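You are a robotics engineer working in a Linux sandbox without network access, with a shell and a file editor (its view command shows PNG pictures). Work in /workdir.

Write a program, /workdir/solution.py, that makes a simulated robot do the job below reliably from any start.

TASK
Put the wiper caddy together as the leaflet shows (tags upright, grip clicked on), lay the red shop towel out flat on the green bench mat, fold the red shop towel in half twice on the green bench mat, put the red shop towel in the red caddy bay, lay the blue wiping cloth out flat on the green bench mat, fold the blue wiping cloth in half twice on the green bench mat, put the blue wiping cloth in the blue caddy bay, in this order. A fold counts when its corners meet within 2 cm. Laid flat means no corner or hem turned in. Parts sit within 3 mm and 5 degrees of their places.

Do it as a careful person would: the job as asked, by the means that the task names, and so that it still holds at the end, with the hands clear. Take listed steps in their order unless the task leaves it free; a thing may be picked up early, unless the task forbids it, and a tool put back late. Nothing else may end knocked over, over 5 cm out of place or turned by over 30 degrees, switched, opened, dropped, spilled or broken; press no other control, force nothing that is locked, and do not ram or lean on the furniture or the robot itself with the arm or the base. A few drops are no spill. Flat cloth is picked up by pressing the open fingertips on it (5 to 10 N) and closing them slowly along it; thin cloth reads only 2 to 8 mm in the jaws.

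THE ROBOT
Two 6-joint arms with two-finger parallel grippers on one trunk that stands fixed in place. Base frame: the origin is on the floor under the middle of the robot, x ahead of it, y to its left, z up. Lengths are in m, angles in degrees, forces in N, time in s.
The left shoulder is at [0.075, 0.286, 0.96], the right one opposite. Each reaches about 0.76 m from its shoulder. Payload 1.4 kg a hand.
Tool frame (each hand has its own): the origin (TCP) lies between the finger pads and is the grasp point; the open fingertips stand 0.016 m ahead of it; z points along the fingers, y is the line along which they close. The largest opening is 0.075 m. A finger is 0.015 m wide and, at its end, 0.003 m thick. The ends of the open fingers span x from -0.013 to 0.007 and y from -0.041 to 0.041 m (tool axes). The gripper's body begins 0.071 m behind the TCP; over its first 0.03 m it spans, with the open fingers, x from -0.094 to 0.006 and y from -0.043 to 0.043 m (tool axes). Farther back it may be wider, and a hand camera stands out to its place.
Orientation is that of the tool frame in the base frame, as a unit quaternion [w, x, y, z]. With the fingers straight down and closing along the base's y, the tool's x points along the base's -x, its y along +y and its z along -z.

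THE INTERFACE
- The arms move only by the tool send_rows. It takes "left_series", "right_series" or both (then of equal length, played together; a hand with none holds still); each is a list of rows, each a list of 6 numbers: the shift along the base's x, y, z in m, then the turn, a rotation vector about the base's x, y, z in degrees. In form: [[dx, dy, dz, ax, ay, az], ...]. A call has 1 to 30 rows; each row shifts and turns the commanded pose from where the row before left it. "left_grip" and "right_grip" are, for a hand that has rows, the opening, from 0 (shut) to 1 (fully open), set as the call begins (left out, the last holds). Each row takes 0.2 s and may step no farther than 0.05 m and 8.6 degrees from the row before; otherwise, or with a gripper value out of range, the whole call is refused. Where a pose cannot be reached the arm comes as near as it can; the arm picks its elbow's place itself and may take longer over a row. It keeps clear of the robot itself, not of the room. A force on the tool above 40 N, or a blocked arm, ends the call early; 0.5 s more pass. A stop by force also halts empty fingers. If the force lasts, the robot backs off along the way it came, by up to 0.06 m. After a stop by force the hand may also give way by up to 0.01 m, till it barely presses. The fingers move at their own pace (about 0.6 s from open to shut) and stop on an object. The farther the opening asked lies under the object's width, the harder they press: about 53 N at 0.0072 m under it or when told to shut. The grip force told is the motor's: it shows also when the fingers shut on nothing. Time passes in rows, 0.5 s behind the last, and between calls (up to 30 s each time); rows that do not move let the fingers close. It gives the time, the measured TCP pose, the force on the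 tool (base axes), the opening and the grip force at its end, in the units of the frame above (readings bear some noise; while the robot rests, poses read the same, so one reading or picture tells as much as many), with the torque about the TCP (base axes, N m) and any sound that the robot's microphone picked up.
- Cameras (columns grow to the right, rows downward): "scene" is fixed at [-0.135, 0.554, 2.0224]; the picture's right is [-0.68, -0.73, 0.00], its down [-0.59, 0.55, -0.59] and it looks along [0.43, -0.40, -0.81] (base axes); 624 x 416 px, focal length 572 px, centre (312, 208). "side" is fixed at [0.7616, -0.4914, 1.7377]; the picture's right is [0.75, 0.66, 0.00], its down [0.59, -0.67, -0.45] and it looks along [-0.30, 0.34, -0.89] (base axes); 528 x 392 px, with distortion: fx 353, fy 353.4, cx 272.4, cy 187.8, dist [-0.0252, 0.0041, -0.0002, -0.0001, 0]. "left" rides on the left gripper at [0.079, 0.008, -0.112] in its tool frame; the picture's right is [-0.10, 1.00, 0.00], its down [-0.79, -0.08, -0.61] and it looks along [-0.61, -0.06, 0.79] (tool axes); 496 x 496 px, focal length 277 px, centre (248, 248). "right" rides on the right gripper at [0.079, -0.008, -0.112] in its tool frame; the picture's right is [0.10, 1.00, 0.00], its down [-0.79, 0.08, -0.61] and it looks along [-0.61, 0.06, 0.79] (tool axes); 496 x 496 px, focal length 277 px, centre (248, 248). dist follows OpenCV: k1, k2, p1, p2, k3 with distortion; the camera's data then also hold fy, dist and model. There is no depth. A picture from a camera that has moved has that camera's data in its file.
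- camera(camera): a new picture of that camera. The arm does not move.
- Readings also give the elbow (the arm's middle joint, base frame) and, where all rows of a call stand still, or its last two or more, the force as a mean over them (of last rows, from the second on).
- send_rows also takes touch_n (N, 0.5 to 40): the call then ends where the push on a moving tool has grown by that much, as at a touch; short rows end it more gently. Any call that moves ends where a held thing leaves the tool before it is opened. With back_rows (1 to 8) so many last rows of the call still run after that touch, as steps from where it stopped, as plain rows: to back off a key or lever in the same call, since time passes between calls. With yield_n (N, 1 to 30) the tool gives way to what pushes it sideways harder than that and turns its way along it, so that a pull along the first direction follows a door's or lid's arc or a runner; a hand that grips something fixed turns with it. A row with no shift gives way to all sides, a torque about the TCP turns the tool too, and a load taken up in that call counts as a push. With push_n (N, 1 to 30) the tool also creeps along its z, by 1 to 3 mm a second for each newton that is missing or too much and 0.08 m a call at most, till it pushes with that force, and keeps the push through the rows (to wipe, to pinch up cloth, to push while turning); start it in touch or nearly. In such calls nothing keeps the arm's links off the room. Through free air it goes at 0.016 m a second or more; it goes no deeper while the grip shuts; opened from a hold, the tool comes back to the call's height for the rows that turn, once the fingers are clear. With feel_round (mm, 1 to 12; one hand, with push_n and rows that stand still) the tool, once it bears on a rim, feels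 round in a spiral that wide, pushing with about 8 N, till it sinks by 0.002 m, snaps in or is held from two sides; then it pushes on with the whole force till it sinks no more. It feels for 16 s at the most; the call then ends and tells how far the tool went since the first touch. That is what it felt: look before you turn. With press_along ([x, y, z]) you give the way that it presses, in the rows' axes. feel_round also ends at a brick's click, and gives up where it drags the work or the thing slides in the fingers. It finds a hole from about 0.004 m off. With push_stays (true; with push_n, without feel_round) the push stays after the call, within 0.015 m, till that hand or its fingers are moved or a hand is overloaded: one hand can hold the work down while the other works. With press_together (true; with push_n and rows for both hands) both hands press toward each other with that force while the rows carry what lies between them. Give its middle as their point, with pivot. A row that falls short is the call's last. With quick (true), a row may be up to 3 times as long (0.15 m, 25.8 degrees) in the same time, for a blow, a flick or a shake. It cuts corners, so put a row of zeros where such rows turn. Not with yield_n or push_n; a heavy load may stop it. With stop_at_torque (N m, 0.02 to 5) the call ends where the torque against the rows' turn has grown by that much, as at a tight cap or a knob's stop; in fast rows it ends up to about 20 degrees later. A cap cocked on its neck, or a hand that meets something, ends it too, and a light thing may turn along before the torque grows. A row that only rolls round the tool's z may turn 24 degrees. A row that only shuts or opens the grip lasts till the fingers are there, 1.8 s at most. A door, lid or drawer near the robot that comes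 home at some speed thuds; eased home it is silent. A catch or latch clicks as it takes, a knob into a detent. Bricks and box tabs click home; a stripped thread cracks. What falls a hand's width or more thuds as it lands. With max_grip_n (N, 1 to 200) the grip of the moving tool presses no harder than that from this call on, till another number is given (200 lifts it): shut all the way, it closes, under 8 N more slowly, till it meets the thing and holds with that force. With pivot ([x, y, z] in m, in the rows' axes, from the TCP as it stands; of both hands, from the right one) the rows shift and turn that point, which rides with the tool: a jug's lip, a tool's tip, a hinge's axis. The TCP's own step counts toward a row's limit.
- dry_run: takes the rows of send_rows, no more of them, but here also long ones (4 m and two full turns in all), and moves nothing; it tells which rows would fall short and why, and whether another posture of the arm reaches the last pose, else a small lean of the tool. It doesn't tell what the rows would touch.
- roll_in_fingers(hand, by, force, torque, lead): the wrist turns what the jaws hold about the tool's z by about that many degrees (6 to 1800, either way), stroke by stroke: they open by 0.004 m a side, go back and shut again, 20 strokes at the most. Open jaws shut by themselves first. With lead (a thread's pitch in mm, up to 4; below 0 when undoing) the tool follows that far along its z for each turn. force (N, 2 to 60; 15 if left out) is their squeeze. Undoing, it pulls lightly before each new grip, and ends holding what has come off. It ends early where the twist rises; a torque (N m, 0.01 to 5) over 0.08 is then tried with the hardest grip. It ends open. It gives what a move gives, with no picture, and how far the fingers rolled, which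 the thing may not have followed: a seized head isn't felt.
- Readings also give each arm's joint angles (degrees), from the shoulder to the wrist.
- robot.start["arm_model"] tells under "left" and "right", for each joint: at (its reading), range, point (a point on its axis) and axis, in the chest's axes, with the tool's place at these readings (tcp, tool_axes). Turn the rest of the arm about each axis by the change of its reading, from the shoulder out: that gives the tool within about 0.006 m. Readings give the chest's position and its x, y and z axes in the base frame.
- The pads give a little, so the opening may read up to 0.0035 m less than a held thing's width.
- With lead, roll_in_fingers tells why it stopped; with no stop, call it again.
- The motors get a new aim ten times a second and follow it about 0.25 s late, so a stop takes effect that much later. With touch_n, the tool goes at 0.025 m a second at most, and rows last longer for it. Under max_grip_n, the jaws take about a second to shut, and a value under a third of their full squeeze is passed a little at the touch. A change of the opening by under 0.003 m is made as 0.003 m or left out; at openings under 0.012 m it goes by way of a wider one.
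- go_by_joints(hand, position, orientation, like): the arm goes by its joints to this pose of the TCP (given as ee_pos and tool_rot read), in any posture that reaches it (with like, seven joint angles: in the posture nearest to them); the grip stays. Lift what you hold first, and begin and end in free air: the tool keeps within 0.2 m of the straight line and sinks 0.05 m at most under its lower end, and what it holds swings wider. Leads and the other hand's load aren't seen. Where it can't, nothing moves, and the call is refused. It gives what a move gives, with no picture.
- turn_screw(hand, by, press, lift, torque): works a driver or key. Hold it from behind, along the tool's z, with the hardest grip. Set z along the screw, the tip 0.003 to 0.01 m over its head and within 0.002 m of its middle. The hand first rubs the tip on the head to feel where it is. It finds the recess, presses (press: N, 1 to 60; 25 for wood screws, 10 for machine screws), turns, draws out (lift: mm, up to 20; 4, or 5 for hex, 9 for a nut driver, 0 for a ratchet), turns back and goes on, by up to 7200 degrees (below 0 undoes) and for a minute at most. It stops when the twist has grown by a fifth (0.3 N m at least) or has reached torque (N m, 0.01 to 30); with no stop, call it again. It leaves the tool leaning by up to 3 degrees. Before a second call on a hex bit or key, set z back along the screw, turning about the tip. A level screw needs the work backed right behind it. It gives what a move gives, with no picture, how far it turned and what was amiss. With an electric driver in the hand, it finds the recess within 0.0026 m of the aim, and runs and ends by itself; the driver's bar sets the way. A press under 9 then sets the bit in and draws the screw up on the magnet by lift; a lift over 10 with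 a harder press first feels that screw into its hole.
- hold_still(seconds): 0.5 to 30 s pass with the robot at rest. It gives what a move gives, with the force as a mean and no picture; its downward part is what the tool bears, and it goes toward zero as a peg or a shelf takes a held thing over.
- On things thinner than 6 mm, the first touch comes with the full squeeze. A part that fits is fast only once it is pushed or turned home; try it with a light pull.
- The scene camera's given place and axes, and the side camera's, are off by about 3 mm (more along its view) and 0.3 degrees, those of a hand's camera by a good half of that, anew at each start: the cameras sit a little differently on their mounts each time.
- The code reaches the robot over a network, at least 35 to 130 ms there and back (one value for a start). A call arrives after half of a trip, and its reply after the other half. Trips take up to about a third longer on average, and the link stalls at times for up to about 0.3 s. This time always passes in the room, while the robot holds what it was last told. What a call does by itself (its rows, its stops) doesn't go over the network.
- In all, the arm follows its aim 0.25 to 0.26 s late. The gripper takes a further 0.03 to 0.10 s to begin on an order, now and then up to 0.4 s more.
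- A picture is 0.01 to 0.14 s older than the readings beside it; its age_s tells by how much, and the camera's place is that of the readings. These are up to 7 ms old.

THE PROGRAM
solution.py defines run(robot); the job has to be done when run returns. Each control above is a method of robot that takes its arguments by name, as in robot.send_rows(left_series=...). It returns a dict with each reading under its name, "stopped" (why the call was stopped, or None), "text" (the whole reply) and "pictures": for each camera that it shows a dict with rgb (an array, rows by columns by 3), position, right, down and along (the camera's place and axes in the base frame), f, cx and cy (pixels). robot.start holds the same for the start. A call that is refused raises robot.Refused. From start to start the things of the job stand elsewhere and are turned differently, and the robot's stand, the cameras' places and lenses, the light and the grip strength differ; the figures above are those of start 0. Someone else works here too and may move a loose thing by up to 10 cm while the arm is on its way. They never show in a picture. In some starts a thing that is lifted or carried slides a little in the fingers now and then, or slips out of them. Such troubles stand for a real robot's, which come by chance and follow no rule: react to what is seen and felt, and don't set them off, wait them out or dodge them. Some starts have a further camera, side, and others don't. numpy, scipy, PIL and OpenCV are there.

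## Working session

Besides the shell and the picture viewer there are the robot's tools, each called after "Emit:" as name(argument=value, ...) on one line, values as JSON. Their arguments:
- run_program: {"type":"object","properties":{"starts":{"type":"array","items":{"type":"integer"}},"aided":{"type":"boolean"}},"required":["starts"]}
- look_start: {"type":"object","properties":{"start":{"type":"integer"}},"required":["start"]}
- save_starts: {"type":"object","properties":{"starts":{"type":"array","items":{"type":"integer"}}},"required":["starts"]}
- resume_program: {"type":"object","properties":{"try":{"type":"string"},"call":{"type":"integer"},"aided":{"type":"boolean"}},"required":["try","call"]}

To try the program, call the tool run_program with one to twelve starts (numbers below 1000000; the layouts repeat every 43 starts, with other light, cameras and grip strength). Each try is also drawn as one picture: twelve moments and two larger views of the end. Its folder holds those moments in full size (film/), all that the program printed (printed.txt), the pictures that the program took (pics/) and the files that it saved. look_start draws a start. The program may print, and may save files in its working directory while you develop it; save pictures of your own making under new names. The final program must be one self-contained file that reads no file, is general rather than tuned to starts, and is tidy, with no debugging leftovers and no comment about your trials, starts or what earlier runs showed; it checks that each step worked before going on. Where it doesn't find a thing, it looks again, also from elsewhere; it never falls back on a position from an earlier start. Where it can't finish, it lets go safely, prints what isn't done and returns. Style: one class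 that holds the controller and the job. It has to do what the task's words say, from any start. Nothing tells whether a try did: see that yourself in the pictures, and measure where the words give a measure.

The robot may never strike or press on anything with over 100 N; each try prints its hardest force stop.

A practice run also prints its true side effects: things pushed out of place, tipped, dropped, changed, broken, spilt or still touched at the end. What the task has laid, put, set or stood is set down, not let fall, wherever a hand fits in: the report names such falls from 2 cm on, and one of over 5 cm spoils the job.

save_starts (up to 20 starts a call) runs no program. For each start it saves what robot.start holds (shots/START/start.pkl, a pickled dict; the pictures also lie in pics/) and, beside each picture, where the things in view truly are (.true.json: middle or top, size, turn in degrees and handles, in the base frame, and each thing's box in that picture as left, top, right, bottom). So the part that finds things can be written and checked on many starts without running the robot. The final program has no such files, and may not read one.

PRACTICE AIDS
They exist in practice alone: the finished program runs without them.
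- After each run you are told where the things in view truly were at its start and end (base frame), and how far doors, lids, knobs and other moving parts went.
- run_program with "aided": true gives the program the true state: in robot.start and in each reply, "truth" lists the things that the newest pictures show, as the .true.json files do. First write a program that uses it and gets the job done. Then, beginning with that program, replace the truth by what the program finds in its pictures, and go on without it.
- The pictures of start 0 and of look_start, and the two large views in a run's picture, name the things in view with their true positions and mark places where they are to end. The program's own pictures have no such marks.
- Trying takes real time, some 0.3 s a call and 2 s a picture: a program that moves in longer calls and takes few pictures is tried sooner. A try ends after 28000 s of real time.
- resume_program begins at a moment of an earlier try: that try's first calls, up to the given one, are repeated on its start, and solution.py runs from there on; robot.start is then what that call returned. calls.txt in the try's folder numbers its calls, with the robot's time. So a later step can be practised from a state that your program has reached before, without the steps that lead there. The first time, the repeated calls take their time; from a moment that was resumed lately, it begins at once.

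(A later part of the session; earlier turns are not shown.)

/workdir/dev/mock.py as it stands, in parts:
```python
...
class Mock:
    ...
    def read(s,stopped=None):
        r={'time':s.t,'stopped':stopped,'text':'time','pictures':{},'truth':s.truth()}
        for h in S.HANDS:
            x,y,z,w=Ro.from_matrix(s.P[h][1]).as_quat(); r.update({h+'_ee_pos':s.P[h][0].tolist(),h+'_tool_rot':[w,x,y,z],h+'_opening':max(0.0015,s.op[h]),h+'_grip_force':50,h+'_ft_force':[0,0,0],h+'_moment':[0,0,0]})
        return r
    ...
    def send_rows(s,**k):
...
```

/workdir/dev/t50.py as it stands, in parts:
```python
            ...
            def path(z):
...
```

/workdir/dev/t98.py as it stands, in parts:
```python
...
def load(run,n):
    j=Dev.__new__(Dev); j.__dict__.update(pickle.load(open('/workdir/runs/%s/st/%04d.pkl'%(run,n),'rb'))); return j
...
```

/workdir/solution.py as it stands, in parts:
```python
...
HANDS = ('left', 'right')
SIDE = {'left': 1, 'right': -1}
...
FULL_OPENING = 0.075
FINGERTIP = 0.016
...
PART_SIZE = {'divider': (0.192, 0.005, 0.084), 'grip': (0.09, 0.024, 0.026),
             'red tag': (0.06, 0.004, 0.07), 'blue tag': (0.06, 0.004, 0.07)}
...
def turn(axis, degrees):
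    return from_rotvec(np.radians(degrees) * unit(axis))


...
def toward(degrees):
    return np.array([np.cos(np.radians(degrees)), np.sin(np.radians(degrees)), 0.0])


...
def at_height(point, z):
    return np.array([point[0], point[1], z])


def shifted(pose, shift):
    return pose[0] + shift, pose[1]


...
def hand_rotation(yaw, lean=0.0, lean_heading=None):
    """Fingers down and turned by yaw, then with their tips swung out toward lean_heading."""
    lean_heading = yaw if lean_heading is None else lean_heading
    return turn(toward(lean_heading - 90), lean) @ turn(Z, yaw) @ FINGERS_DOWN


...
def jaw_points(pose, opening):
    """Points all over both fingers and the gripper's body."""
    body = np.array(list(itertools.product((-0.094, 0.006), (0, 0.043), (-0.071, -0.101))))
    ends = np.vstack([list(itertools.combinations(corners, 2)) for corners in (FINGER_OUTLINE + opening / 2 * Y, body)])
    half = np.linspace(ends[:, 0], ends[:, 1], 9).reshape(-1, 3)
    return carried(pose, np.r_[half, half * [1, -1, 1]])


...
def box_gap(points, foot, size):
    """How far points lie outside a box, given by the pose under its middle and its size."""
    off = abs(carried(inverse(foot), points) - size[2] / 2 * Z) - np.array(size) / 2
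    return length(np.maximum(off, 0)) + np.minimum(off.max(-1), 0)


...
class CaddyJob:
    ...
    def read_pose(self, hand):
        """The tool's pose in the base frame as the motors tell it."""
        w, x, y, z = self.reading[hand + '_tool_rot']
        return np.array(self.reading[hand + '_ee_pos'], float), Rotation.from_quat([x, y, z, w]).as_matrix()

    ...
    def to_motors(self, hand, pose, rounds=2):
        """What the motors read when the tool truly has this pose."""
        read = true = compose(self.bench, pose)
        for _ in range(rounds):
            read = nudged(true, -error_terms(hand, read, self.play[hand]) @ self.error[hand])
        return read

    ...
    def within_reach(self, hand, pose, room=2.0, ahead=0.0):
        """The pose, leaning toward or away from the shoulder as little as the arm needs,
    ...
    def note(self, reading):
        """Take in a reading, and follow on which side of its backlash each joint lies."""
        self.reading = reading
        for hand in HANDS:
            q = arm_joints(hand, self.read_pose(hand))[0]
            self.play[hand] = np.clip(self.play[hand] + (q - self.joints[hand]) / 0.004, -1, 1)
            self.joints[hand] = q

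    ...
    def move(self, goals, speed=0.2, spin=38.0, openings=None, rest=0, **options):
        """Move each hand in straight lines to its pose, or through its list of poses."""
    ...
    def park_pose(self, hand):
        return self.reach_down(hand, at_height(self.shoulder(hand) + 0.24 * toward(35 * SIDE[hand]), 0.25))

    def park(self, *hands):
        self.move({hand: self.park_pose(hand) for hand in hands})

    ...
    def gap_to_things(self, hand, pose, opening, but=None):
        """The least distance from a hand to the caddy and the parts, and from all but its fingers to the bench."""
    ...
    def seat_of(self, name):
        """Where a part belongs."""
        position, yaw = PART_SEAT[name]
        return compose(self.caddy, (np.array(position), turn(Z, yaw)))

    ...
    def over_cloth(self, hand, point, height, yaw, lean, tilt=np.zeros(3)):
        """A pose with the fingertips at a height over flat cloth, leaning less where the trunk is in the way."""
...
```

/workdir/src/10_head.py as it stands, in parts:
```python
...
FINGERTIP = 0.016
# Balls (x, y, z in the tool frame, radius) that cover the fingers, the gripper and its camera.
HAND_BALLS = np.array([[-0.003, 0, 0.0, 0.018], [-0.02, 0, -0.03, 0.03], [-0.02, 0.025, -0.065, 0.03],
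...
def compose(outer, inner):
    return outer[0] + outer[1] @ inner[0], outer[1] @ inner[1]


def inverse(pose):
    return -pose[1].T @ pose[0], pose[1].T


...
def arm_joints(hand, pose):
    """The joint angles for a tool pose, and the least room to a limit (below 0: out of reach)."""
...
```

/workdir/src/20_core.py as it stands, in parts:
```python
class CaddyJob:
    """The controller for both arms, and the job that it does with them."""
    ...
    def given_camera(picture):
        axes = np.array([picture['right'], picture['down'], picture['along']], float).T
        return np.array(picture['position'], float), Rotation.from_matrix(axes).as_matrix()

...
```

View /workdir/v/m40.png

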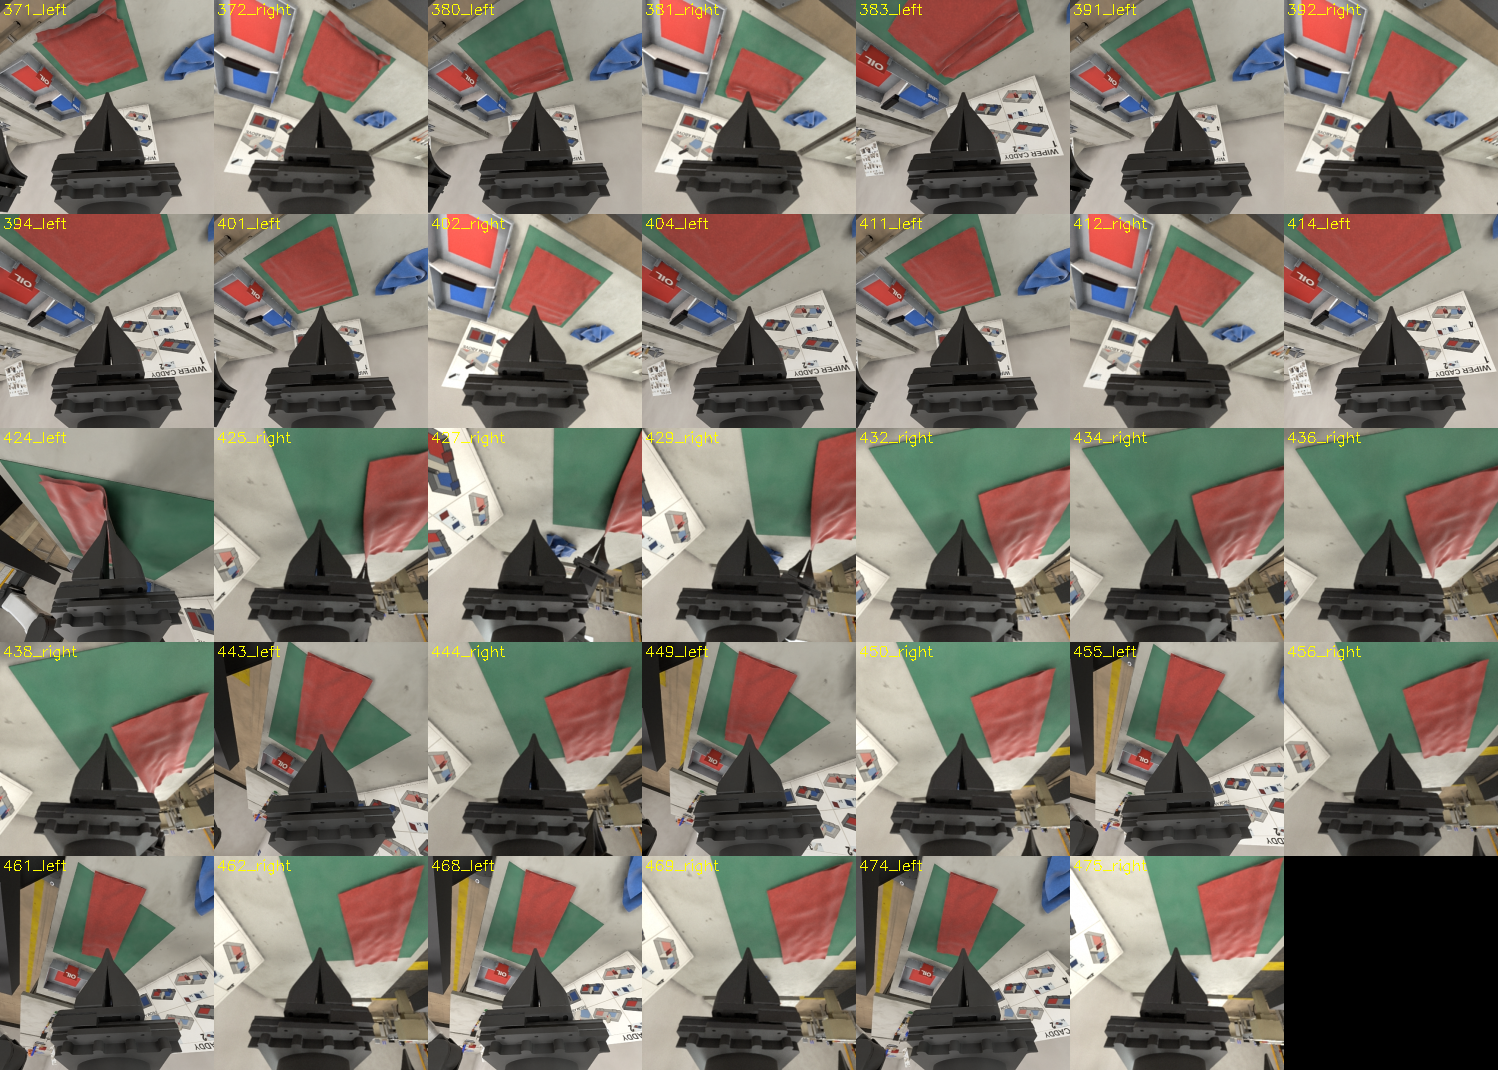

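```bash
cd /workdir; cat runs/067_start40/pics/425_right.json | tr -d '\n ' | cut -c1-500; echo; cat > /tmp/j40.py <<'E'
import sys,json,glob,os,numpy as np,pickle
sys.path.insert(0,'/workdir'); import solution as S
from scipy.spatial.transform import Rotation as Ro
np.set_printoptions(suppress=True,precision=3,linewidth=200)
st=pickle.load(open('/workdir/shots/0/start.pkl','rb')); mount={}
for h in S.HANDS:
    w,x,y,z=st[h+'_tool_rot']; P=(np.array(st[h+'_ee_pos']),Ro.from_quat([x,y,z,w]).as_matrix()); mount[h]=S.compose(S.inverse(P),S.CaddyJob.given_camera(st['pictures'][h]))
d='/workdir/runs/067_start40/pics/'
fs=sorted(glob.glob(d+'*t.json'),key=lambda f:int(os.path.basename(f).split('_')[0]))
for f in fs:
    k,h=os.path.basename(f)[:-5].split('_'); k=int(k)
    if 411<=k<=445 or (h=='right' and (k<535 and k>411 or k>411 and k%9==0)):
        T=S.compose(S.CaddyJob.given_camera(json.load(open(f))),S.inverse(mount[h])); q,r=S.arm_joints(h,T)
        print(k,h,T[0],'z',T[1][:,2],'q',np.degrees(q).round(0),round(np.degrees(r),1))
E
python3 /tmp/j40.py; sed -n 355,440p runs/067_start40/calls.txt | sed 's/ s send_rows/m/; s/ s camera/c/' | tr '\n' ';'; ls runs/067_start40/film; python3 - <<'E'
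import pickle
st=pickle.load(open('/workdir/shots/0/start.pkl','rb')); m=st['arm_model']['right']
print([ (j['at'],j['range']) for j in m['joints']] if 'joints' in m else m)
E
```

```text
{"position":[0.5283,-0.1802,0.872],"right":[-0.9924,0.1092,0.0582],"down":[0.1109,0.5779,0.8085],"along":[0.0546,0.8087,-0.5856],"f":277.1,"cx":248.0,"cy":248.0,"age_s":0.078}

411 left [0.299 0.131 1.068] z [ 0.218 -0.138 -0.966] q [34.  4. 80. 82. 90. 10.] 6.2
412 right [ 0.297 -0.123  1.071] z [ 0.199  0.105 -0.974] q [35.  6. 76. 85. 92. 16.] 3.2
414 left [0.435 0.038 1.002] z [ 0.252 -0.167 -0.953] q [35. 39. 46. 77. 91. -2.] 10.7
424 left [0.449 0.136 0.796] z [-0.332 -0.344 -0.878] q [ 18.  60.  59.  74.  64. -70.] 13.5
425 right [ 0.535 -0.073  0.788] z [-0.023  0.285 -0.958] q [ 24.  76.  25.  73.  74. -53.] -5.1
427 right [ 0.537 -0.072  0.791] z [-0.011  0.291 -0.957] q [ 24.  75.  26.  72.  74. -53.] -3.8
429 right [ 0.54  -0.066  0.805] z [ 0.02   0.297 -0.955] q [ 25.  74.  26.  72.  75. -52.] -4.0
432 right [ 0.54  -0.066  0.805] z [ 0.018  0.296 -0.955] q [ 25.  74.  26.  72.  75. -52.] -4.0
434 right [ 0.54  -0.066  0.805] z [ 0.017  0.296 -0.955] q [ 25.  74.  26.  72.  75. -52.] -4.2
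436 right [ 0.54  -0.067  0.805] z [ 0.016  0.296 -0.955] q [ 25.  74.  26.  72.  75. -52.] -4.0
438 right [ 0.535 -0.068  0.804] z [-0.002  0.288 -0.958] q [ 25.  74.  25.  73.  75. -51.] -4.6
443 left [0.408 0.164 0.922] z [-0.224 -0.296 -0.929] q [ 17.  39.  67.  82.  70. -43.] 6.1
444 right [ 0.54  -0.064  0.875] z [ 0.083  0.322 -0.943] q [ 25.  66.  26.  75.  75. -51.] -3.8
450 right [ 0.539 -0.062  0.88 ] z [ 0.088  0.319 -0.944] q [ 25.  66.  25.  76.  75. -51.] -4.6
456 right [ 0.54  -0.06   0.894] z [ 0.116  0.331 -0.937] q [ 26.  64.  26.  75.  76. -50.] -3.6
462 right [ 0.542 -0.057  0.916] z [ 0.155  0.344 -0.926] q [ 26.  61.  27.  75.  76. -51.] -2.9
469 right [ 0.542 -0.056  0.926] z [ 0.169  0.351 -0.921] q [ 26.  60.  27.  75.  76. -51.] -3.3
475 right [ 0.542 -0.054  0.937] z [ 0.189  0.356 -0.915] q [ 26.  59.  27.  75.  76. -51.] -2.9
481 right [ 0.542 -0.054  0.954] z [ 0.214  0.369 -0.904] q [ 26.  57.  27.  75.  76. -51.] -3.2
487 right [ 0.541 -0.053  0.971] z [ 0.241  0.379 -0.893] q [ 27.  55.  27.  75.  77. -51.] -2.9
493 right [ 0.537 -0.054  0.992] z [ 0.262  0.389 -0.883] q [ 27.  53.  25.  77.  77. -51.] -4.8
499 right [ 0.537 -0.053  1.029] z [ 0.327  0.423 -0.845] q [ 27.  49.  27.  75.  77. -51.] -3.0
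501 right [ 0.536 -0.053  1.029] z [ 0.329  0.42  -0.846] q [ 27.  49.  27.  75.  77. -50.] -3.1
503 right [ 0.535 -0.053  1.028] z [ 0.323  0.419 -0.848] q [ 27.  49.  27.  75.  77. -50.] -3.1
505 right [ 0.535 -0.052  1.023] z [ 0.319  0.414 -0.853] q [ 27.  49.  27.  75.  77. -49.] -3.3
507 right [ 0.533 -0.052  1.021] z [ 0.31   0.407 -0.859] q [ 27.  50.  25.  76.  77. -48.] -5.0
509 right [ 0.533 -0.052  1.019] z [ 0.306  0.405 -0.862] q [ 27.  51.  25.  77.  77. -48.] -5.1
511 right [ 0.533 -0.051  1.02 ] z [ 0.314  0.402 -0.86 ] q [ 27.  51.  25.  76.  78. -47.] -5.3
514 right [ 0.532 -0.05   1.022] z [ 0.321  0.404 -0.857] q [ 28.  49.  27.  75.  78. -47.] -3.5
520 right [ 0.529 -0.052  1.038] z [ 0.342  0.414 -0.844] q [ 28.  47.  27.  75.  78. -47.] -3.1
526 right [ 0.508 -0.058  1.122] z [ 0.468  0.473 -0.746] q [ 28.  38.  27.  75.  79. -43.] -2.9
532 right [ 0.506 -0.058  1.128] z [ 0.481  0.472 -0.739] q [ 28.  37.  28.  75.  79. -42.] -2.3
648 right [ 0.504 -0.07   1.141] z [ 0.52   0.46  -0.719] q [ 27.  35.  28.  74.  80. -35.] -2.2
1026 right [ 0.391 -0.183  1.345] z [ 0.85   0.436 -0.295] q [13.  6. 29. 73. 77. -1.] -1.2
1422 right [ 0.457 -0.02   1.129] z [ 0.545  0.343 -0.765] q [35. 36. 26. 78. 92. 10.] -3.5
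1440 right [ 0.455 -0.02   1.128] z [ 0.54   0.342 -0.769] q [35. 36. 26. 78. 92. 10.] -4.2
355 637.7m;356 637.8c;357 637.9c;358 640.7m;359 640.8c;360 645.1m;361 647.5m;362 649.1m;363 650.6m;364 653.2m;365 653.3c;366 653.5c;367 656.1m;368 656.2c;369 661.2m;370 663.4m;371 665.2m;372 666.5m;373 669.7m;374 672.9m;375 674.1m;376 675.1m;377 676.4m;378 676.5c;379 676.7c;380 679.3 s hold_still;381 679.4c;382 680.5m;383 680.6c;384 683.3 s hold_still;385 683.4c;386 687.2 s hold_still;387 687.2c;388 692.0 s hold_still;389 692.1c;390 693.2m;391 693.3c;392 696.2m;393 697.0m;394 698.4m;395 699.8m;396 699.9c;397 700.0c;398 702.1m;399 703.1m;400 703.9m;401 705.3m;402 705.4c;403 705.5c;404 707.1m;405 707.9m;406 708.7m;407 709.8m;408 709.9c;409 710.0c;410 711.7m;411 712.7m;412 713.5m;413 714.9m;414 715.0c;415 715.1c;416 717.2m;417 718.2m;418 719.0m;419 720.4m;420 720.5c;421 720.6c;422 722.8m;423 723.8m;424 724.6m;425 725.5m;426 725.6c;427 725.8c;428 727.8m;429 728.9m;430 730.0m;431 731.4m;432 731.5c;433 731.6c;434 733.7m;435 734.7m;436 735.5m;437 736.9m;438 737.0c;439 737.2c;440 739.4m;00_0s.png
01_41s.png
02_86s.png
03_149s.png
04_241s.png
05_336s.png
06_522s.png
07_683s.png
08_843s.png
09_1036s.png
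10_1211s.png
11_1487s.png
{'at': [-37.48, 3.95, 0.0, 100.87, 74.77, 90.64, -37.37], 'range': [[-148.0, 173.0], [-88.0, 118.0], [0.0, 0.0], [2.0, 175.0], [-88.0, 88.0], [2.0, 178.0], [-118.0, 118.0]], 'point': [[0.06, -0.3, -0.0409], [0.0759, -0.3122, 0.0], [0.0759, -0.3122, 0.0], [0.0903, -0.3232, 0.2634], [0.2904, -0.4767, 0.2587], [0.3222, -0.5011, 0.185], [0.2908, -0.4775, 0.1494]], 'axis': [[0.0, 0.0, 1.0], [0.6085, 0.7936, 0.0], [0.0, 0.0, 0.0], [0.6085, 0.7936, 0.0], [0.6085, 0.7936, 0.0], [-0.7935, 0.6085, -0.0071], [-0.0012, -0.0132, -0.9999]], 'slides': [False, False, False, False, False, False, False], 'tcp': [0.2467, -0.4791, 0.0185], 'tool_axes': [[-1.0, 0.002, 0.0012], [0.002, 0.9999, -0.0133], [-0.0012, -0.0132, -0.9999]]}
```

```bash
cd /workdir; python3 - <<'E'
s=open('bak/solution_067.py').read()
s+='''

def run(robot):
    np.set_printoptions(suppress=True, precision=3, linewidth=200)
    j = CaddyJob(robot); j.bench = (np.array([0.425, 0, 0.74]), np.eye(3))
    def tell(w):
        t = j.reading['text']
        print(w, j.reading['time'], 'stopped', j.reading['stopped'], '|', ' '.join(l for l in t.split('\\n') if not re.match(r'(left_|right_|chest|time)', l))[:420])
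        print('    read', j.read_pose('right')[0], 'cmd', j.command['right'][0], j.reading['right_joint angles'])
    survey = {hand: j.within_reach(hand, (np.array([-0.13, 0.13 * SIDE[hand], 0.33]), hand_rotation(-20 * SIDE[hand])), 4.0) for hand in HANDS}
    j.move(survey)
    def step(x, tilt): return {hand: j.over_cloth(hand, (x, 0.015 + SIDE[hand] * 0.125), 0.12, -90 * SIDE[hand], 11 + 7 * SIDE[hand], tilt * X) for hand in HANDS}
    j.move(step(-0.127, 0)); tell('near')
    j.move(step(0.03, 35)); tell('far')
    j.note(robot.send_rows(right_series=[[0.02, 0.01, 0, 0, 0, 0]] * 4)); tell('raw')
    for k in range(3):
        j.move(survey); tell('survey')
    j.move(step(0.11, 35)); tell('far2')
    j.note(robot.send_rows(right_series=[[0.02, 0.01, 0, 0, 0, 0]] * 4)); tell('raw')
    j.park('left'); tell('left only')
    for hand in HANDS:
        pose = j.to_motors(hand, j.park_pose(hand))
        try:
            j.note(robot.go_by_joints(hand=hand, position=pose[0].tolist(), orientation=np.roll(Rotation.from_matrix(pose[1]).as_quat(), 1).tolist(), like=j.reading[hand + '_joint angles']))
            j.command[hand] = pose
        except robot.Refused as e:
            print('refused', e)
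        tell('joints')
    j.move(survey); tell('survey')
'''
open('solution.py','w').write(s)
E
```

```text
(no output)
```

Emit:
run_program(starts=[40], aided=true)

```text
start 40: the program ran to its end; ended at 25 s after 13 calls; force stops 0; side effects: none; picture: runs/068_start40/film.png
truly, at the start (base frame, m): divider middle [0.372, -0.459, 0.788], turned 1.0 degrees; red tag middle [0.521, -0.492, 0.781], turned 0.0 degrees; blue tag middle [0.679, -0.459, 0.781], turned 30.0 degrees; carry grip middle [0.649, -0.1, 0.753], turned -129.0 degrees; red shop towel middle [0.364, 0.301, 0.757], its own corners [[0.413, 0.313, 0.741], [0.453, 0.254, 0.745], [0.286, 0.285, 0.741], [0.331, 0.386, 0.741]], 28% lying open; green bench mat top [0.425, 0.0, 0.742], turned -90.0 degrees; red caddy bay top [0.368, -0.305, 0.744], turned -90.0 degrees; blue wiping cloth middle [0.556, 0.337, 0.756], its own corners [[0.493, 0.31, 0.741], [0.595, 0.24, 0.741], [0.56, 0.251, 0.777], [0.5, 0.442, 0.741]], 28% lying open; blue caddy bay top [0.562, -0.305, 0.744], turned -90.0 degrees; divider stand middle [0.372, -0.459, 0.753], turned 1.0 degrees; wiper caddy middle [0.465, -0.301, 0.765], turned -90.0 degrees; first tag stand middle [0.521, -0.492, 0.753], turned 0.0 degrees
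truly, at the end (base frame, m): divider middle [0.372, -0.459, 0.788], turned 1.0 degrees; red tag middle [0.521, -0.492, 0.781], turned 0.0 degrees; blue tag middle [0.679, -0.459, 0.781], turned 30.0 degrees; carry grip middle [0.649, -0.1, 0.753], turned -129.0 degrees; red shop towel middle [0.364, 0.301, 0.757], its own corners [[0.413, 0.313, 0.741], [0.453, 0.254, 0.745], [0.286, 0.285, 0.741], [0.331, 0.386, 0.741]], 28% lying open; green bench mat top [0.425, 0.0, 0.742], turned -90.0 degrees; red caddy bay top [0.368, -0.305, 0.744], turned -90.0 degrees; blue wiping cloth middle [0.556, 0.337, 0.756], its own corners [[0.493, 0.31, 0.741], [0.595, 0.24, 0.741], [0.56, 0.251, 0.777], [0.5, 0.442, 0.741]], 28% lying open; blue caddy bay top [0.562, -0.305, 0.744], turned -90.0 degrees; wiper caddy middle [0.465, -0.301, 0.765], turned -90.0 degrees
d [ 0.482 -0.104  0.877] cmd [ 0.459 -0.114  0.88 ] [23.8, 54.1, 0.0, 48.1, 79.3, 73.1, -69.9]
raw 8.0 stopped None | right hand out of reach, approached as far as the arm can: row 1 (row 1: joint 4 at its end (1 is at the shoulder); short by 0.012 m and 0.0 degrees) right joints allow a turn about the tool's z of: [0.0, -40.0]
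    read [ 0.506 -0.093  0.872] cmd [ 0.459 -0.114  0.88 ] [23.9, 58.1, 0.0, 41.6, 77.7, 73.0, -69.9]
survey 11.0 stopped None | left joints allow a turn about the tool's z of: [140.0, -110.0] right joints allow a turn about the tool's z of: [110.0, -140.0]
    read [ 0.306 -0.124  1.071] cmd [ 0.295 -0.13   1.07 ] [33.6, 6.2, 0.0, 76.2, 83.2, 90.1, 13.6]
survey 11.8 stopped None | left joints allow a turn about the tool's z of: [140.0, -110.0] right joints allow a turn about the tool's z of: [110.0, -140.0]
    read [ 0.306 -0.124  1.071] cmd [ 0.295 -0.13   1.07 ] [33.6, 6.2, 0.0, 76.2, 83.2, 90.1, 13.6]
survey 12.6 stopped None | left joints allow a turn about the tool's z of: [140.0, -110.0] right joints allow a turn about the tool's z of: [110.0, -140.0]
    read [ 0.306 -0.124  1.071] cmd [ 0.295 -0.13   1.07 ] [33.6, 6.2, 0.0, 76.2, 83.2, 90.1, 13.6]
far2 15.3 stopped None | left joints allow a turn about the tool's z of: [40.0, -10.0] right joints allow a turn about the tool's z of: [0.0, -40.0]
    read [ 0.558 -0.104  0.883] cmd [ 0.535 -0.115  0.88 ] [21.0, 63.6, 0.0, 28.8, 77.0, 74.3, -72.3]
raw 16.1 stopped None | right hand out of reach, approached as far as the arm can: row 1 (row 1: joint 4 at its end (1 is at the shoulder); short by 0.019 m and 0.0 degrees) right joints allow a turn about the tool's z of: [0.0, -40.0]
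    read [ 0.596 -0.089  0.876] cmd [ 0.535 -0.115  0.88 ] [21.0, 70.8, 0.0, 17.7, 73.6, 74.4, -72.3]
left only 20.2 stopped None | left joints allow a turn about the tool's z of: [120.0, -120.0]
    read [ 0.573 -0.098  0.874] cmd [ 0.535 -0.115  0.88 ] [21.0, 72.4, 0.0, 13.6, 81.7, 74.4, -72.3]
joints 21.0 stopped None | 
    read [ 0.573 -0.098  0.874] cmd [ 0.535 -0.115  0.88 ] [21.0, 72.4, 0.0, 13.6, 81.7, 74.4, -72.3]
joints 22.8 stopped None | 
    read [ 0.256 -0.437  0.991] cmd [ 0.257 -0.438  0.99 ] [-34.9, 3.4, 0.0, 98.9, 78.9, 90.0, -0.1]
survey 25.0 stopped None | left joints allow a turn about the tool's z of: [140.0, -110.0] right joints allow a turn about the tool's z of: [110.0, -140.0]
    read [ 0.293 -0.127  1.069] cmd [ 0.295 -0.13   1.07 ] [34.3, 3.9, 0.0, 79.1, 83.0, 89.9, 14.5]
```

```bash
cd /workdir; cp bak/solution_067.py solution.py; grep -h "STOP" runs/06[0-6]*/dev.txt | sed 's/.*STOP//' | sed 's/[0-9.]\+/N/g' | sort | uniq -c | sort -rn | head; for f in over_cloth hover press nip unpinch put_down let_go holds_cloth stroke; do python3 - <<E
import ast
s=open('solution.py').read()
for n in ast.walk(ast.parse(s)):
    if isinstance(n,ast.FunctionDef) and n.name=='$f': print('\n'.join(s.split('\n')[n.lineno-1:n.end_lineno]))
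E
done
```

```text
    352  stopped in row N (left hand): the arm was blocked (arm near the other arm); the commanded pose is now the measured one
     31  None
      8  stopped in row N (left hand): the force on the tool passed its limit at N N (the readings are from after the stop); the commanded pose is now the measured one
      4  stopped in row N (right hand): the held thing left the tool; the commanded pose is now the measured one
      4  stopped in row N (left hand): the held thing left the tool; the commanded pose is now the measured one
      3  stopped in row N (right hand): the force on the tool passed its limit at N N (the readings are from after the stop); the commanded pose is now the measured one
    def over_cloth(self, hand, point, height, yaw, lean, tilt=np.zeros(3)):
        """A pose with the fingertips at a height over flat cloth, leaning less where the trunk is in the way."""
        for lean in np.arange(lean, -31, -5):
            pose = shifted(self.on_cloth(point, tipped(tilt) @ hand_rotation(yaw, lean)), height * Z)
            pose = self.within_reach(hand, pose, 2.0, FINGERTIP)
            if self.trunk_gap(hand, pose) > 0.027:
                break
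        return pose
    def hover(self, poses, opening):
        """Bring the hands to just above poses on the bench. Hands that are to stand one behind
        the other come in low from their own sides, so that the arms do not cross."""
        stops = dict.fromkeys(poses, [max(0.1, min(self.pose(hand)[0][2] for hand in poses) - 0.18) * Z])
        if len(poses) == 2 and poses['left'][0][1] - poses['right'][0][1] < 0.12:
            stops = {hand: [0.045 * Z + SIDE[hand] * max(0, 0.06 - SIDE[hand] * pose[0][1]) * Y, 0.035 * Z] for hand, pose in poses.items()}
        return self.move({hand: [shifted(pose, stop) for stop in stops[hand] + [0.014 * Z]] for hand, pose in poses.items()},
                         openings=dict.fromkeys(poses, opening), max_grip_n=200)
    def press(self, poses, force):
        """Set the fingertips down at the poses and press on the bench."""
        trail = {hand: self.aim(hand)[0] - self.pose(hand)[0] for hand in poses}
        return self.move({hand: [shifted(pose, trail[hand]), shifted(self.pushing(hand, pose, -force * Z), trail[hand])]
                          for hand, pose in poses.items()}, speed=0.035)
    def nip(self, poses):
        """Press the open fingertips on the cloth and close them; gives the hands that have caught nothing."""
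        self.press(poses, PINCH_FORCE)
        self.set_fingers(dict.fromkeys(poses, 0.0))
        return [hand for hand in poses if not self.holds_cloth([hand])]
        def nip(trail, height):
            inside = place()[0]
            self.move({'right': shifted(self.pushing('right', at(inside), -PINCH_FORCE * Z), trail)}, speed=0.05)
            self.set_fingers({'right': 0.0})
            self.move({'right': at(inside, height)}, speed=0.08, openings={'right': 0.0})
            return inside
    def unpinch(self, poses, width):
        """Press the fingertips down and open them, which draws the pinched ridges flat."""
        self.press(poses, 3)
        self.set_fingers(dict.fromkeys(poses, width))
        self.lift_off(poses)
    def put_down(self, hands):
        """Give up a grip: lower whatever cloth the hands hold, and let go of it."""
        for _ in range(2):
            if any(self.holds_cloth([hand]) and self.tips(hand)[2] > 0.02 for hand in hands):
                self.move({hand: shifted(self.pose(hand), (0.012 - self.tips(hand)[2]) * Z) for hand in hands}, speed=0.08)
        self.let_go(hands)
        return False
    def let_go(self, hands, width=0.03):
        self.set_fingers(dict.fromkeys(hands, width))
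        self.shift(hands, 0.08 * Z)
    def holds_cloth(self, hands):
        return all(0.0008 < self.opening(hand) < 0.025 for hand in hands)
    def stroke(self, legs, opening, force):
        """Come down from above, slide along the legs and lift off; tells whether the hands got there."""
        if not self.hover({hand: shifted(path[0], 0.015 * unit(path[0][0] - path[-1][0])) for hand, path in legs[0].items()}, opening):
            return False
        self.slide(legs, force)
        self.lift_off(legs[0])
        return True
```

```bash
cd /workdir; head -5 runs/068_start40/printed.txt; cat runs/068_start40/calls.txt | tr '\n' ';'; grep -h -A1 "STOP None" runs/066*/dev.txt | cut -c1-330 | head -24
```

```text
near 5.3 stopped None | left joints allow a turn about the tool's z of: [60.0, -190.0] right joints allow a turn about the tool's z of: [170.0, -70.0]
    read [ 0.3   -0.11   0.882] cmd [ 0.298 -0.111  0.88 ] [42.8, 14.7, 0.0, 110.0, 52.2, 87.2, -46.7]
far 7.1 stopped None | left joints allow a turn about the tool's z of: [40.0, -30.0] right joints allow a turn about the tool's z of: [10.0, -40.0]
    read [ 0.482 -0.104  0.877] cmd [ 0.459 -0.114  0.88 ] [23.8, 54.1, 0.0, 48.1, 79.3, 73.1, -69.9]
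raw 8.0 stopped None | right hand out of reach, approached as far as the arm can: row 1 (row 1: joint 4 at its end (1 is at the shoulder); short by 0.012 m and 0.0 degrees) right joints allow a turn about the tool's z of: [0.0, -40.0]
1 2.6 s send_rows;2 5.3 s send_rows;3 7.1 s send_rows;4 8.0 s send_rows;5 11.0 s send_rows;6 11.8 s send_rows;7 12.6 s send_rows;8 15.3 s send_rows;9 16.1 s send_rows;10 20.2 s send_rows;11 21.0 s go_by_joints;12 22.8 s go_by_joints;13 25.0 s send_rows;273 unpinch 1r 5s t=476 | l [126.0, 105.6, 27.4] e[19.3, -18.5, 32.6] F[-0.2, -0.2, 0.4] op 40.0/0 | r [127.2, -114.9, 22.0] e[17.2, 8.7, 22.8] F[-0.2, 0.4, 4.0] op 39.7/0  STOP None
    >> ["left hand out of reach, approached as far as the arm can: row 1 (row 1: the arm can't take that pose from this posture; short by 0.0 m and 5.0 degrees)"]
--
457 unpinch 1r 7s t=767 | l [127.8, 131.3, 27.6] e[11.7, -11.7, 23.7] F[-0.5, -0.3, -0.5] op 39.7/0 | r [135.2, -130.7, 22.3] e[21.7, 13.6, 21.8] F[2.3, 1.5, 4.5] op 39.4/0  STOP None
    >> ["left hand out of reach, approached as far as the arm can: row 1 (row 1: the arm can't take that pose from this posture; short by 0.0 m and 4.0 degrees)"]
--
529 unpinch 1r 6s t=901 | l [-124.6, 122.2, 27.2] e[11.6, -19.3, 13.5] F[0.0, 0.4, 0.7] op 40.3/0 | r [-130.2, -127.8, 23.0] e[6.7, 9.2, 9.9] F[-0.1, 1.1, 2.2] op 40.0/0  STOP None
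    >> ["left hand out of reach, approached as far as the arm can: row 1 (row 1: the arm can't take that pose from this posture; short by 0.0 m and 5.0 degrees)"]
--
564 unpinch 1r 6s t=959 | l [131.0, 121.5, 25.8] e[16.5, -15.2, 21.9] F[0.2, -0.6, 0.2] op 40.0/0 | r [121.8, -123.0, 22.2] e[8.7, 9.1, 20.6] F[-0.5, 0.3, -0.3] op 40.3/0  STOP None
    >> ["left hand out of reach, approached as far as the arm can: row 1 (row 1: the arm can't take that pose from this posture; short by 0.0 m and 5.0 degrees)", "right hand out of reach, approached as far as the arm can: row 1 (row 1: the arm can't take that pose from this posture; short by 0.0 m and 3.0 degrees)"]
--
641 unpinch 1r 4s t=1095 | l [-126.0, 125.1, 25.5] e[6.5, -18.5, 11.7] F[0.0, 0.4, -0.1] op 40.0/0 | r [-127.3, -123.2, 22.1] e[10.3, 12.3, 8.1] F[0.0, 0.1, 0.6] op 39.7/0  STOP None
    >> ["left hand out of reach, approached as far as the arm can: row 1 (row 1: the arm can't take that pose from this posture; short by 0.0 m and 4.0 degrees)"]
--
506 unpinch 1r 8s t=812 | l [-123.4, 119.2, 24.6] e[12.1, -16.3, 12.6] F[0.8, -1.0, 4.4] op 39.9/0 | r [-135.3, -115.2, 26.0] e[-6.7, 7.8, 11.3] F[-0.4, 0.8, 1.2] op 39.9/0  STOP None
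    >> ["right hand out of reach, approached as far as the arm can: row 1 (row 1: the arm can't take that pose from this posture; short by 0.0 m and 3.0 degrees)"]
--
785 unpinch 1r 5s t=1358 | l [138.0, 115.1, 21.6] e[17.3, -18.6, 23.6] F[0.5, -0.9, 2.6] op 40.1/0 | r [133.3, -111.0, 23.9] e[13.4, 7.0, 13.3] F[-0.4, 0.5, 0.1] op 40.1/0  STOP None
    >> ["right hand out of reach, approached as far as the arm can: row 1 (row 1: the arm can't take that pose from this posture; short by 0.0 m and 3.0 degrees)"]
--
596 unpinch 1r 5s t=992 | l [-121.8, 117.2, 22.4] e[12.1, -12.7, 8.6] F[0.4, -0.9, 4.4] op 39.8/0 | r [-127.9, -109.2, 25.3] e[2.3, 14.5, 10.6] F[-0.4, 0.5, 0.6] op 40.1/0  STOP None
    >> ["right hand out of reach, approached as far as the arm can: row 1 (row 1: the arm can't take that pose from this posture; short by 0.0 m and 4.0 degrees)"]
--
```

```bash
cd /workdir; for f in fit_standing_part hand_rotation jaw_points top_grasp slide lift_off part_holds; do python3 - <<E
import ast
s=open('solution.py').read()
for n in ast.walk(ast.parse(s)):
    if isinstance(n,ast.FunctionDef) and n.name=='$f' and n.col_offset<8: print('\n'.join(s.split('\n')[n.lineno-1:n.end_lineno]))
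E
done
cat > /tmp/g.py <<'E'
import sys,pickle,itertools,time,numpy as np
sys.path.insert(0,'/workdir'); import solution as S
from solution import *
np.set_printoptions(suppress=True,precision=3,linewidth=200)
class R: start=pickle.load(open('/workdir/shots/0/start.pkl','rb'))
j=CaddyJob(R); j.bench=(np.array([0.425,0,0.74]),np.eye(3)); j.caddy=(np.array([0.04,-0.305,0]),np.eye(3)); j.leaflet=(np.array([0.40,-0.15,0]),turn(Y,30))
def P(x,y,yaw,z=0): return (np.array([x-0.425,y,z]),turn(Z,yaw))
j.parts={'divider':j.seat_of('divider'),'grip':P(0.705,-0.376,95)}
E
cat > /tmp/g1.py <<'E'
exec(open('/tmp/g.py').read())
name='grip'; place,size=j.parts[name],PART_SIZE[name]; out=[]; t=time.time()
for lean,roll,skew,nearer,overlap,way in itertools.product(range(-8,65,4),range(-48,49,4),(0,15,-15,30,-30,42,-42,54,-54,62,-62),(0,0.015,0.028),(0.021,0.016,0.01),(0,180)):
    rotation = turn(Z, way + skew) @ turn(X, roll) @ hand_rotation(0, lean)
    if rotation[0,2]<0.4: continue
    tips = at_height(0.006 * rotation[:, 2] - nearer * toward(way), size[2] - overlap)
    pose = compose(place, (tips - FINGERTIP * rotation[:, 2], rotation))
    if arm_joints('right', compose(j.bench, pose))[1] < 0.03: continue
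    path = [pose, shifted(pose, 0.03 * Z), shifted(pose, -0.02 * pose[1][:, 2])]
    room=min(j.room('right', p) for p in path)
    if room<3: continue
    opening = next((w for w in np.arange(size[1] + 0.015, FULL_OPENING, 0.004) if box_gap(jaw_points(pose, w), place, size).min() > 0.003), None)
    if not opening: continue
    out.append((round(min(j.gap_to_things('right', p, opening, name) for p in path),4),round(jaw_points(pose, opening)[:, 2].min(),4),lean,roll,skew,nearer,overlap,way,round(opening,3),round(room,1)))
print(len(out),time.time()-t)
for lim in (32,36,40,48):
    print('roll<=',lim)
    for o in sorted([o for o in out if abs(o[3])<=lim],key=lambda o:-min(o[0],o[1]))[:5]: print('  ',*o)
E
python3 /tmp/g1.py
```

```text
def fit_standing_part(name, views, pose):
    pieces = part_pieces(name, STAND_DEPTH)
    return fit_part(name, pieces, views, pose, [0.003, 0.003, 0, 0, 0, 0.006 / PART_SIZE[name][0]])
def hand_rotation(yaw, lean=0.0, lean_heading=None):
    """Fingers down and turned by yaw, then with their tips swung out toward lean_heading."""
    lean_heading = yaw if lean_heading is None else lean_heading
    return turn(toward(lean_heading - 90), lean) @ turn(Z, yaw) @ FINGERS_DOWN
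def jaw_points(pose, opening):
    """Points all over both fingers and the gripper's body."""
    body = np.array(list(itertools.product((-0.094, 0.006), (0, 0.043), (-0.071, -0.101))))
    ends = np.vstack([list(itertools.combinations(corners, 2)) for corners in (FINGER_OUTLINE + opening / 2 * Y, body)])
    half = np.linspace(ends[:, 0], ends[:, 1], 9).reshape(-1, 3)
    return carried(pose, np.r_[half, half * [1, -1, 1]])
def top_grasp(name, lean=0):
    """The tool's pose, in a part's frame, for holding it from above."""
    rotation = hand_rotation(0, lean)
    return max(PART_SIZE[name][2] - 0.034, 0.005) * Z - FINGERTIP * rotation[:, 2], rotation
    def slide(self, legs, force):
        """Press the fingertips on what lies under them and slide it along legs, each of which is a path for every hand."""
        trail = {hand: self.trail(hand) for hand in legs[0]}
        self.press({hand: path[0] for hand, path in legs[0].items()}, force)
        for paths in legs:
            ways = {hand: unit(path[-1][0] - path[0][0]) for hand, path in paths.items()}
            if not self.move({hand: [shifted(self.pushing(hand, pose, force * (0.9 * ways[hand] - Z)), trail[hand]) for pose in path[1:]]
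                              for hand, path in paths.items()}, speed=0.06):
                return
            lack = {hand: np.clip((path[-1][0] - self.pose(hand)[0]) @ ways[hand], 0, 0.015) for hand, path in paths.items()}
            if max(lack.values()) > 0.003:
                self.move({hand: shifted(self.aim(hand), lack[hand] * ways[hand]) for hand in paths}, speed=0.05)
    def lift_off(self, hands):
        self.move({hand: [shifted(self.pose(hand), rise * Z) for rise in (0.012, 0.06)] for hand in hands}, speed=0.12)
def part_holds(name):
    """Where the jaws can take a fallen part: the point between them, the line along which they close, and the width."""
    if name == 'grip':
        return [(np.array([x, 0, 0.013]), turn(X, roll) @ Y, 0.03) for roll in range(0, 180, 6) for x in (0.031, -0.031)]
    if name == 'divider':
        return [(np.array([x, 0, 0.031]), Z, 0.062) for x in (-0.07, 0.07)] + [(0.06 * Z, Y, 0.005)]
    return [(0.024 * Z, X, 0.06), (0.05 * Z, Y, 0.004), (0.02 * Z, Y, 0.004)]
814 13.661810874938965
roll<= 32
   -0.001 0.0007 56 -20 -42 0.028 0.01 0 0.059 12.8
   -0.0011 0.0034 52 -16 -42 0 0.01 0 0.055 10.9
   -0.0011 0.003 56 -4 -54 0.015 0.016 0 0.067 7.8
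   -0.0011 0.009 56 -4 -54 0.015 0.01 0 0.067 7.7
   -0.0011 -0.0012 52 -24 -42 0 0.01 0 0.059 25.8
roll<= 36
   -0.001 0.0007 56 -20 -42 0.028 0.01 0 0.059 12.8
   -0.0011 0.0034 52 -16 -42 0 0.01 0 0.055 10.9
   -0.0011 0.003 56 -4 -54 0.015 0.016 0 0.067 7.8
   -0.0011 0.009 56 -4 -54 0.015 0.01 0 0.067 7.7
   -0.0011 -0.0012 52 -24 -42 0 0.01 0 0.059 25.8
roll<= 40
   -0.001 0.0007 56 -20 -42 0.028 0.01 0 0.059 12.8
   -0.0011 0.0034 52 -16 -42 0 0.01 0 0.055 10.9
   -0.0011 0.003 56 -4 -54 0.015 0.016 0 0.067 7.8
   -0.0011 0.009 56 -4 -54 0.015 0.01 0 0.067 7.7
   -0.0011 -0.0012 52 -24 -42 0 0.01 0 0.059 25.8
roll<= 48
   -0.001 0.0007 56 -20 -42 0.028 0.01 0 0.059 12.8
   -0.0011 0.0034 52 -16 -42 0 0.01 0 0.055 10.9
   -0.0011 0.003 56 -4 -54 0.015 0.016 0 0.067 7.8
   -0.0011 0.009 56 -4 -54 0.015 0.01 0 0.067 7.7
   -0.0011 -0.0012 52 -24 -42 0 0.01 0 0.059 25.8
```

```bash
cd /workdir; grep -n "def take_part" -A26 src/30_assembly.py; grep -n "def assemble" -A26 src/30_assembly.py; grep -n "is out of reach" -B4 src/30_assembly.py;  grep -n "def trail" -A3 src/20_core.py; grep -n "arrived = " -A5 src/20_core.py; cat build.sh; cat dev/devtail.py | cut -c1-260
```

```text
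97:    def take_part(self, name, views, wary):
98-        """Grasp a part and lift it clear; gives its pose in the right hand, or None if that failed.
99-        When wary, the hand stays off unless its last look shows the part still there."""
100-        grasp, opening = self.plan_grasp(name)
101-        back = -grasp[1][:, 2]
102-        self.fly({'right': shifted(grasp, 0.02 * back + 0.035 * Z)}, openings={'right': opening}, max_grip_n=200)
103-        views = views + [self.look('right')]
104-        planned = self.parts[name]
105-        say('LAST', fit_standing_part(name, views[-1:], planned)[1])
106-        if wary and fit_standing_part(name, views[-1:], planned)[1] < PART_MATCH / 2:
107-            return None
108-        place = fit_standing_part(name, views, planned)[0]
109-        grasp = compose(place, compose(inverse(planned), grasp))
110-        self.move({'right': shifted(grasp, 0.02 * back + 0.012 * Z)}, speed=0.06)
111-        self.move_on({'right': grasp}, speed=0.04)
112-        held = compose(inverse(self.pose('right')), place)
113-        self.set_fingers({'right': 0.0})
114-        self.report(name)
115-        if self.holds_part(name) and abs(held[1][1, 0]) < 0.35:
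116-            if self.shift(['right'], 0.035 * Z, speed=0.05) and self.holds_part(name):
117-                del self.parts[name]
118-                return held
119-        self.set_fingers({'right': self.opening('right') + 0.015})
120-        self.shift(['right'], 0.02 * back + 0.03 * Z, speed=0.08)
121-        return None
122-
123-    def take_fallen(self, hand, name):
390:    def assemble(self, name):
391-        """Fetch a part and put it in its seat, setting it upright first if it has fallen."""
392-        views = self.find_part(name)
393-        for attempt in range(16):
394-            self.mark('found')
395-            position, top = self.parts[name][0], self.parts[name][1][:, 2]
396-            if top[2] > 0.96:
397-                held, ready = self.take_part(name, views, attempt % 2 == 0), True
398-            elif length(position) < 0.09 and top[1] < -0.75:
399-                held, ready = self.hand_over(name), True
400-            else:
401-                held, ready = self.take_fallen('right', name), False
402-            if held and not ready:
403-                self.set_on_mat(name, held, PART_ROLLS[name][0])
404-            elif held and self.put_in(name, held):
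405-                return
406-            views = name in self.parts and self.inspect_part(name, self.parts.pop(name))
407-            if not views:
408-                self.overview = []
409-                views = self.find_part(name)
410-        raise RuntimeError(f'the {name} does not go into its place')
88-                if (opening and jaw_points(pose, opening)[:, 2].min() > 0.003
89-                        and all(self.gap_to_things('right', p, opening, name) > 0.003 for p in path)):
90-                    say('GRASP', name, lean, roll, skew, nearer, overlap, way, round(opening, 3))
91-                    return pose, opening
92:        raise RuntimeError(f'the {name} is out of reach')
51:    def trail(self, hand):
52-        """How far the tool lags behind its command."""
53-        return self.aim(hand)[0] - self.pose(hand)[0]
54-
186:        arrived = self.send({hand: path + path[-1:] * rest for hand, path in paths.items()}, openings, **options)
187-        if 'other arm' in (self.reading['stopped'] or ''):
188-            self.unhook()
189-        return arrived
190-
191-    def unhook(self):
#!/bin/bash
# usage: build.sh [experiment.py]   (no argument: the final program)
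cd /workdir
if [ -n "$1" ]; then cat src/[1-8]*.py dev/devtail.py "$@" > solution.py; else cat src/*.py > solution.py; fi
cat src/[1-8]*.py > dev/lib.py
python3 -m py_compile solution.py

# ======================= development harness (not part of the final program)
import sys, pickle, time, os, traceback, builtins
sys.path.insert(0, '/workdir/dev')
from logbot import Log
np.set_printoptions(precision=4, suppress=True, linewidth=200)
cv2.setNumThreads(1)
def say(*a):
    with open('dev.txt', 'a') as f: builtins.print(*a, file=f)
class Dev(CaddyJob):
    def __init__(self, robot):
        self.robot = Log(robot); self.reading = robot.start
        if 'right' in robot.start['pictures'] and 'left' in robot.start['pictures']: super().__init__(self.robot)
        self.t0 = time.time(); os.makedirs('st', exist_ok=True)
    def state(self): return {k: v for k, v in self.__dict__.items() if k not in ('robot', 'reading', 't0', 'overview')}
    def mark(self, name=''):
        pickle.dump(self.state(), open('st/%04d.pkl' % self.robot.n, 'wb')); say('### MARK', name, 'call', self.robot.n, 'real %.0f' % (time.time() - self.t0), 'sim', self.reading.get('time'))
    def restore(self, run, call):
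        self.__dict__.update(pickle.load(open('/workdir/runs/%s/st/%04d.pkl' % (run, call), 'rb'))); self.robot.n = call; self.overview = []; self.__dict__.setdefault('parts', {}); self.__dict__.setdefault('leaflet', (np.array([0.25,0,0.0]), turn(Y,30))); self
    def send(self, paths, openings=None, **options):
        t = time.time(); goal = {h: p[-1] for h, p in paths.items()}; ok = super().send(paths, openings, **options); r = self.reading
        who = [f.name for f in traceback.extract_stack()[:-1] if f.name not in ('send', 'move', 'shift', 'set_fingers')][-1]
        say(self.robot.n, who, '%dr %.0fs t=%.0f' % (len(next(iter(paths.values()))), time.time() - t, r['time']), *['| %s %s e%s F%s op %.1f/%.0f' % (h[0], (self.pose(h)[0] * 1000).round(1).tolist(), ((self.read_pose(h)[0] - goal[h][0]) * 1000).round(1).tolis
        extra = [l for l in r['text'].split('\n') if not l.startswith(('time', 'left_', 'right_', 'chest', 'left joints', 'right joints', 'stops so far'))]
        if extra: say('    >>', extra)
        return ok
    def picture(self, name):
        view = super().picture(name); view['n'] = self.robot.n; self.keep(view); return view
    def keep(self, view):
        with open('views.pkl', 'ab') as f: pickle.dump(dict({k: v for k, v in view.items() if not (isinstance(v, np.ndarray) and v.size > 1000)}, gain=self.gains[view['name']], bench=self.bench, caddy=self.caddy, truth=dict(self.robot.truth), hands={h: (self.p
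    def look(self, hand):
        before = self.pose(hand); view = super().look(hand); self.keep(view)
        say(self.robot.n, 'look', hand, 'support', view['support'], 'innov', ((view['tool'][0] - before[0]) * 1000).round(1), np.degrees(to_rotvec(view['tool'][1] @ before[1].T)).round(2), '' if not self.caddy else 'caddy %s %.2f' % ((self.caddy[0][:2] * 1000)
        return view
    def true(self, name, key='centre'):
        return np.array(self.robot.truth[name][key]) - np.array(self.robot.truth['green bench mat']['top']) + MAT_TOP * Z
    def report(self, name, held=None):
        self.picture('right')
        t = self.robot.truth; n = {'grip': 'carry grip'}.get(name, name); o = ''
        if 'wiper caddy' in t:
            c = t['wiper caddy']; R = turn(Z, c['yaw'] + 90); p = R.T @ (np.array(t[n]['centre']) - c['centre']) + [0, 0.004, 0.025 - PART_SIZE[name][2] / 2] - PART_SEAT[name][0]
            o = 'true %s yaw %.0f tilt %s caddy %s' % ((turn(Z, -PART_SEAT[name][1]) @ p * 1000).round(0), wrap(t[n].get('yaw', 0) - c['yaw'] - 90 - PART_SEAT[name][1], 180), t[n].get('tilt'), (self.true('wiper caddy')[:2] * 1000 - [40, -301]).round())
        if held:
            b = compose(inverse(self.seat_of(name)), compose(self.pose('right'), held)); o += ' belief %s %s' % ((b[0] * 1000).round(1), np.degrees(to_rotvec(b[1])).round(1))
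        say('REPORT', self.robot.n, name, o)
NAME = {'red': 'red shop towel', 'blue': 'blue wiping cloth'}
def _plan(self, P): pickle.dump((self.seen_n, P), open('plans.pkl', 'ab'))
def _shot(self, t, cams=('left',)):
    if not self.pics: return
    for h in cams: self.picture(h)
    self.corners(t)
def _corners(self, t):
    c = self.true(self.nm, 'own_corners'); say('HANG', t, (c*1000).round().astype(int).tolist(), np.sort(length(c[:, None] - c[None])[np.triu_indices(4, 1)] * 1000).round())
def _whole(self, colour, views):
    n0 = self.robot.n; cloth = CaddyJob.whole_cloth(self, colour, views); self.nm = NAME[colour]; self.seen_n = self.robot.n
    if cloth:
        cloth['ns'] = [v['n'] for v in views]; pickle.dump((self.robot.n, cloth), open('cloths.pkl', 'ab'))
        try: f = [np.round(x * 1000).astype(int).tolist() for x in (rectangle_faults(cloth, 0, 0) if cloth['area'] < 0.045 else hem_faults(cloth)[1:])]
        except Exception as e: f = repr(e)
        say('TOP', self.robot.n, colour, '%.4f' % cloth['area'], self.robot.truth.get(self.nm, {}).get('lies_open'), f, 't=%.0f' % self.reading['time'])
        if self.nm in self.robot.truth: self.corners('top')
        self.mark('seen')
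    return cloth
Dev.plan, Dev.shot, Dev.corners, Dev.whole_cloth = _plan, _shot, _corners, _whole
Dev.pics = False; Dev.seen_n = 0; Dev.random = np.random.default_rng(0); Dev.H = 0.014; Dev.sweep = 0.014; Dev.tilt = 7; Dev.fol = 0.028
Dev.deep = 0.017
Dev.wanted = 0.012; Dev.taut = 0.003; Dev.slack = 0.004; Dev.sweep = 0.045; Dev.spans = (0.075, 0.0); Dev.back = 0.055; Dev.empty_bays = ['red', 'blue']
def _truly(self, name):
    n = {'grip': 'carry grip'}.get(name, name); t = self.robot.truth.get(n)
    return t and 'true %s yaw %s tilt %s' % (self.true(n).round(3), t.get('yaw'), t.get('tilt'))
Dev.truly = _truly
Dev.hemlean = 20; Dev.w1 = 0.042; Dev.w2 = 0.036; Dev.back = 0.01
Dev.wide = 0.036
```

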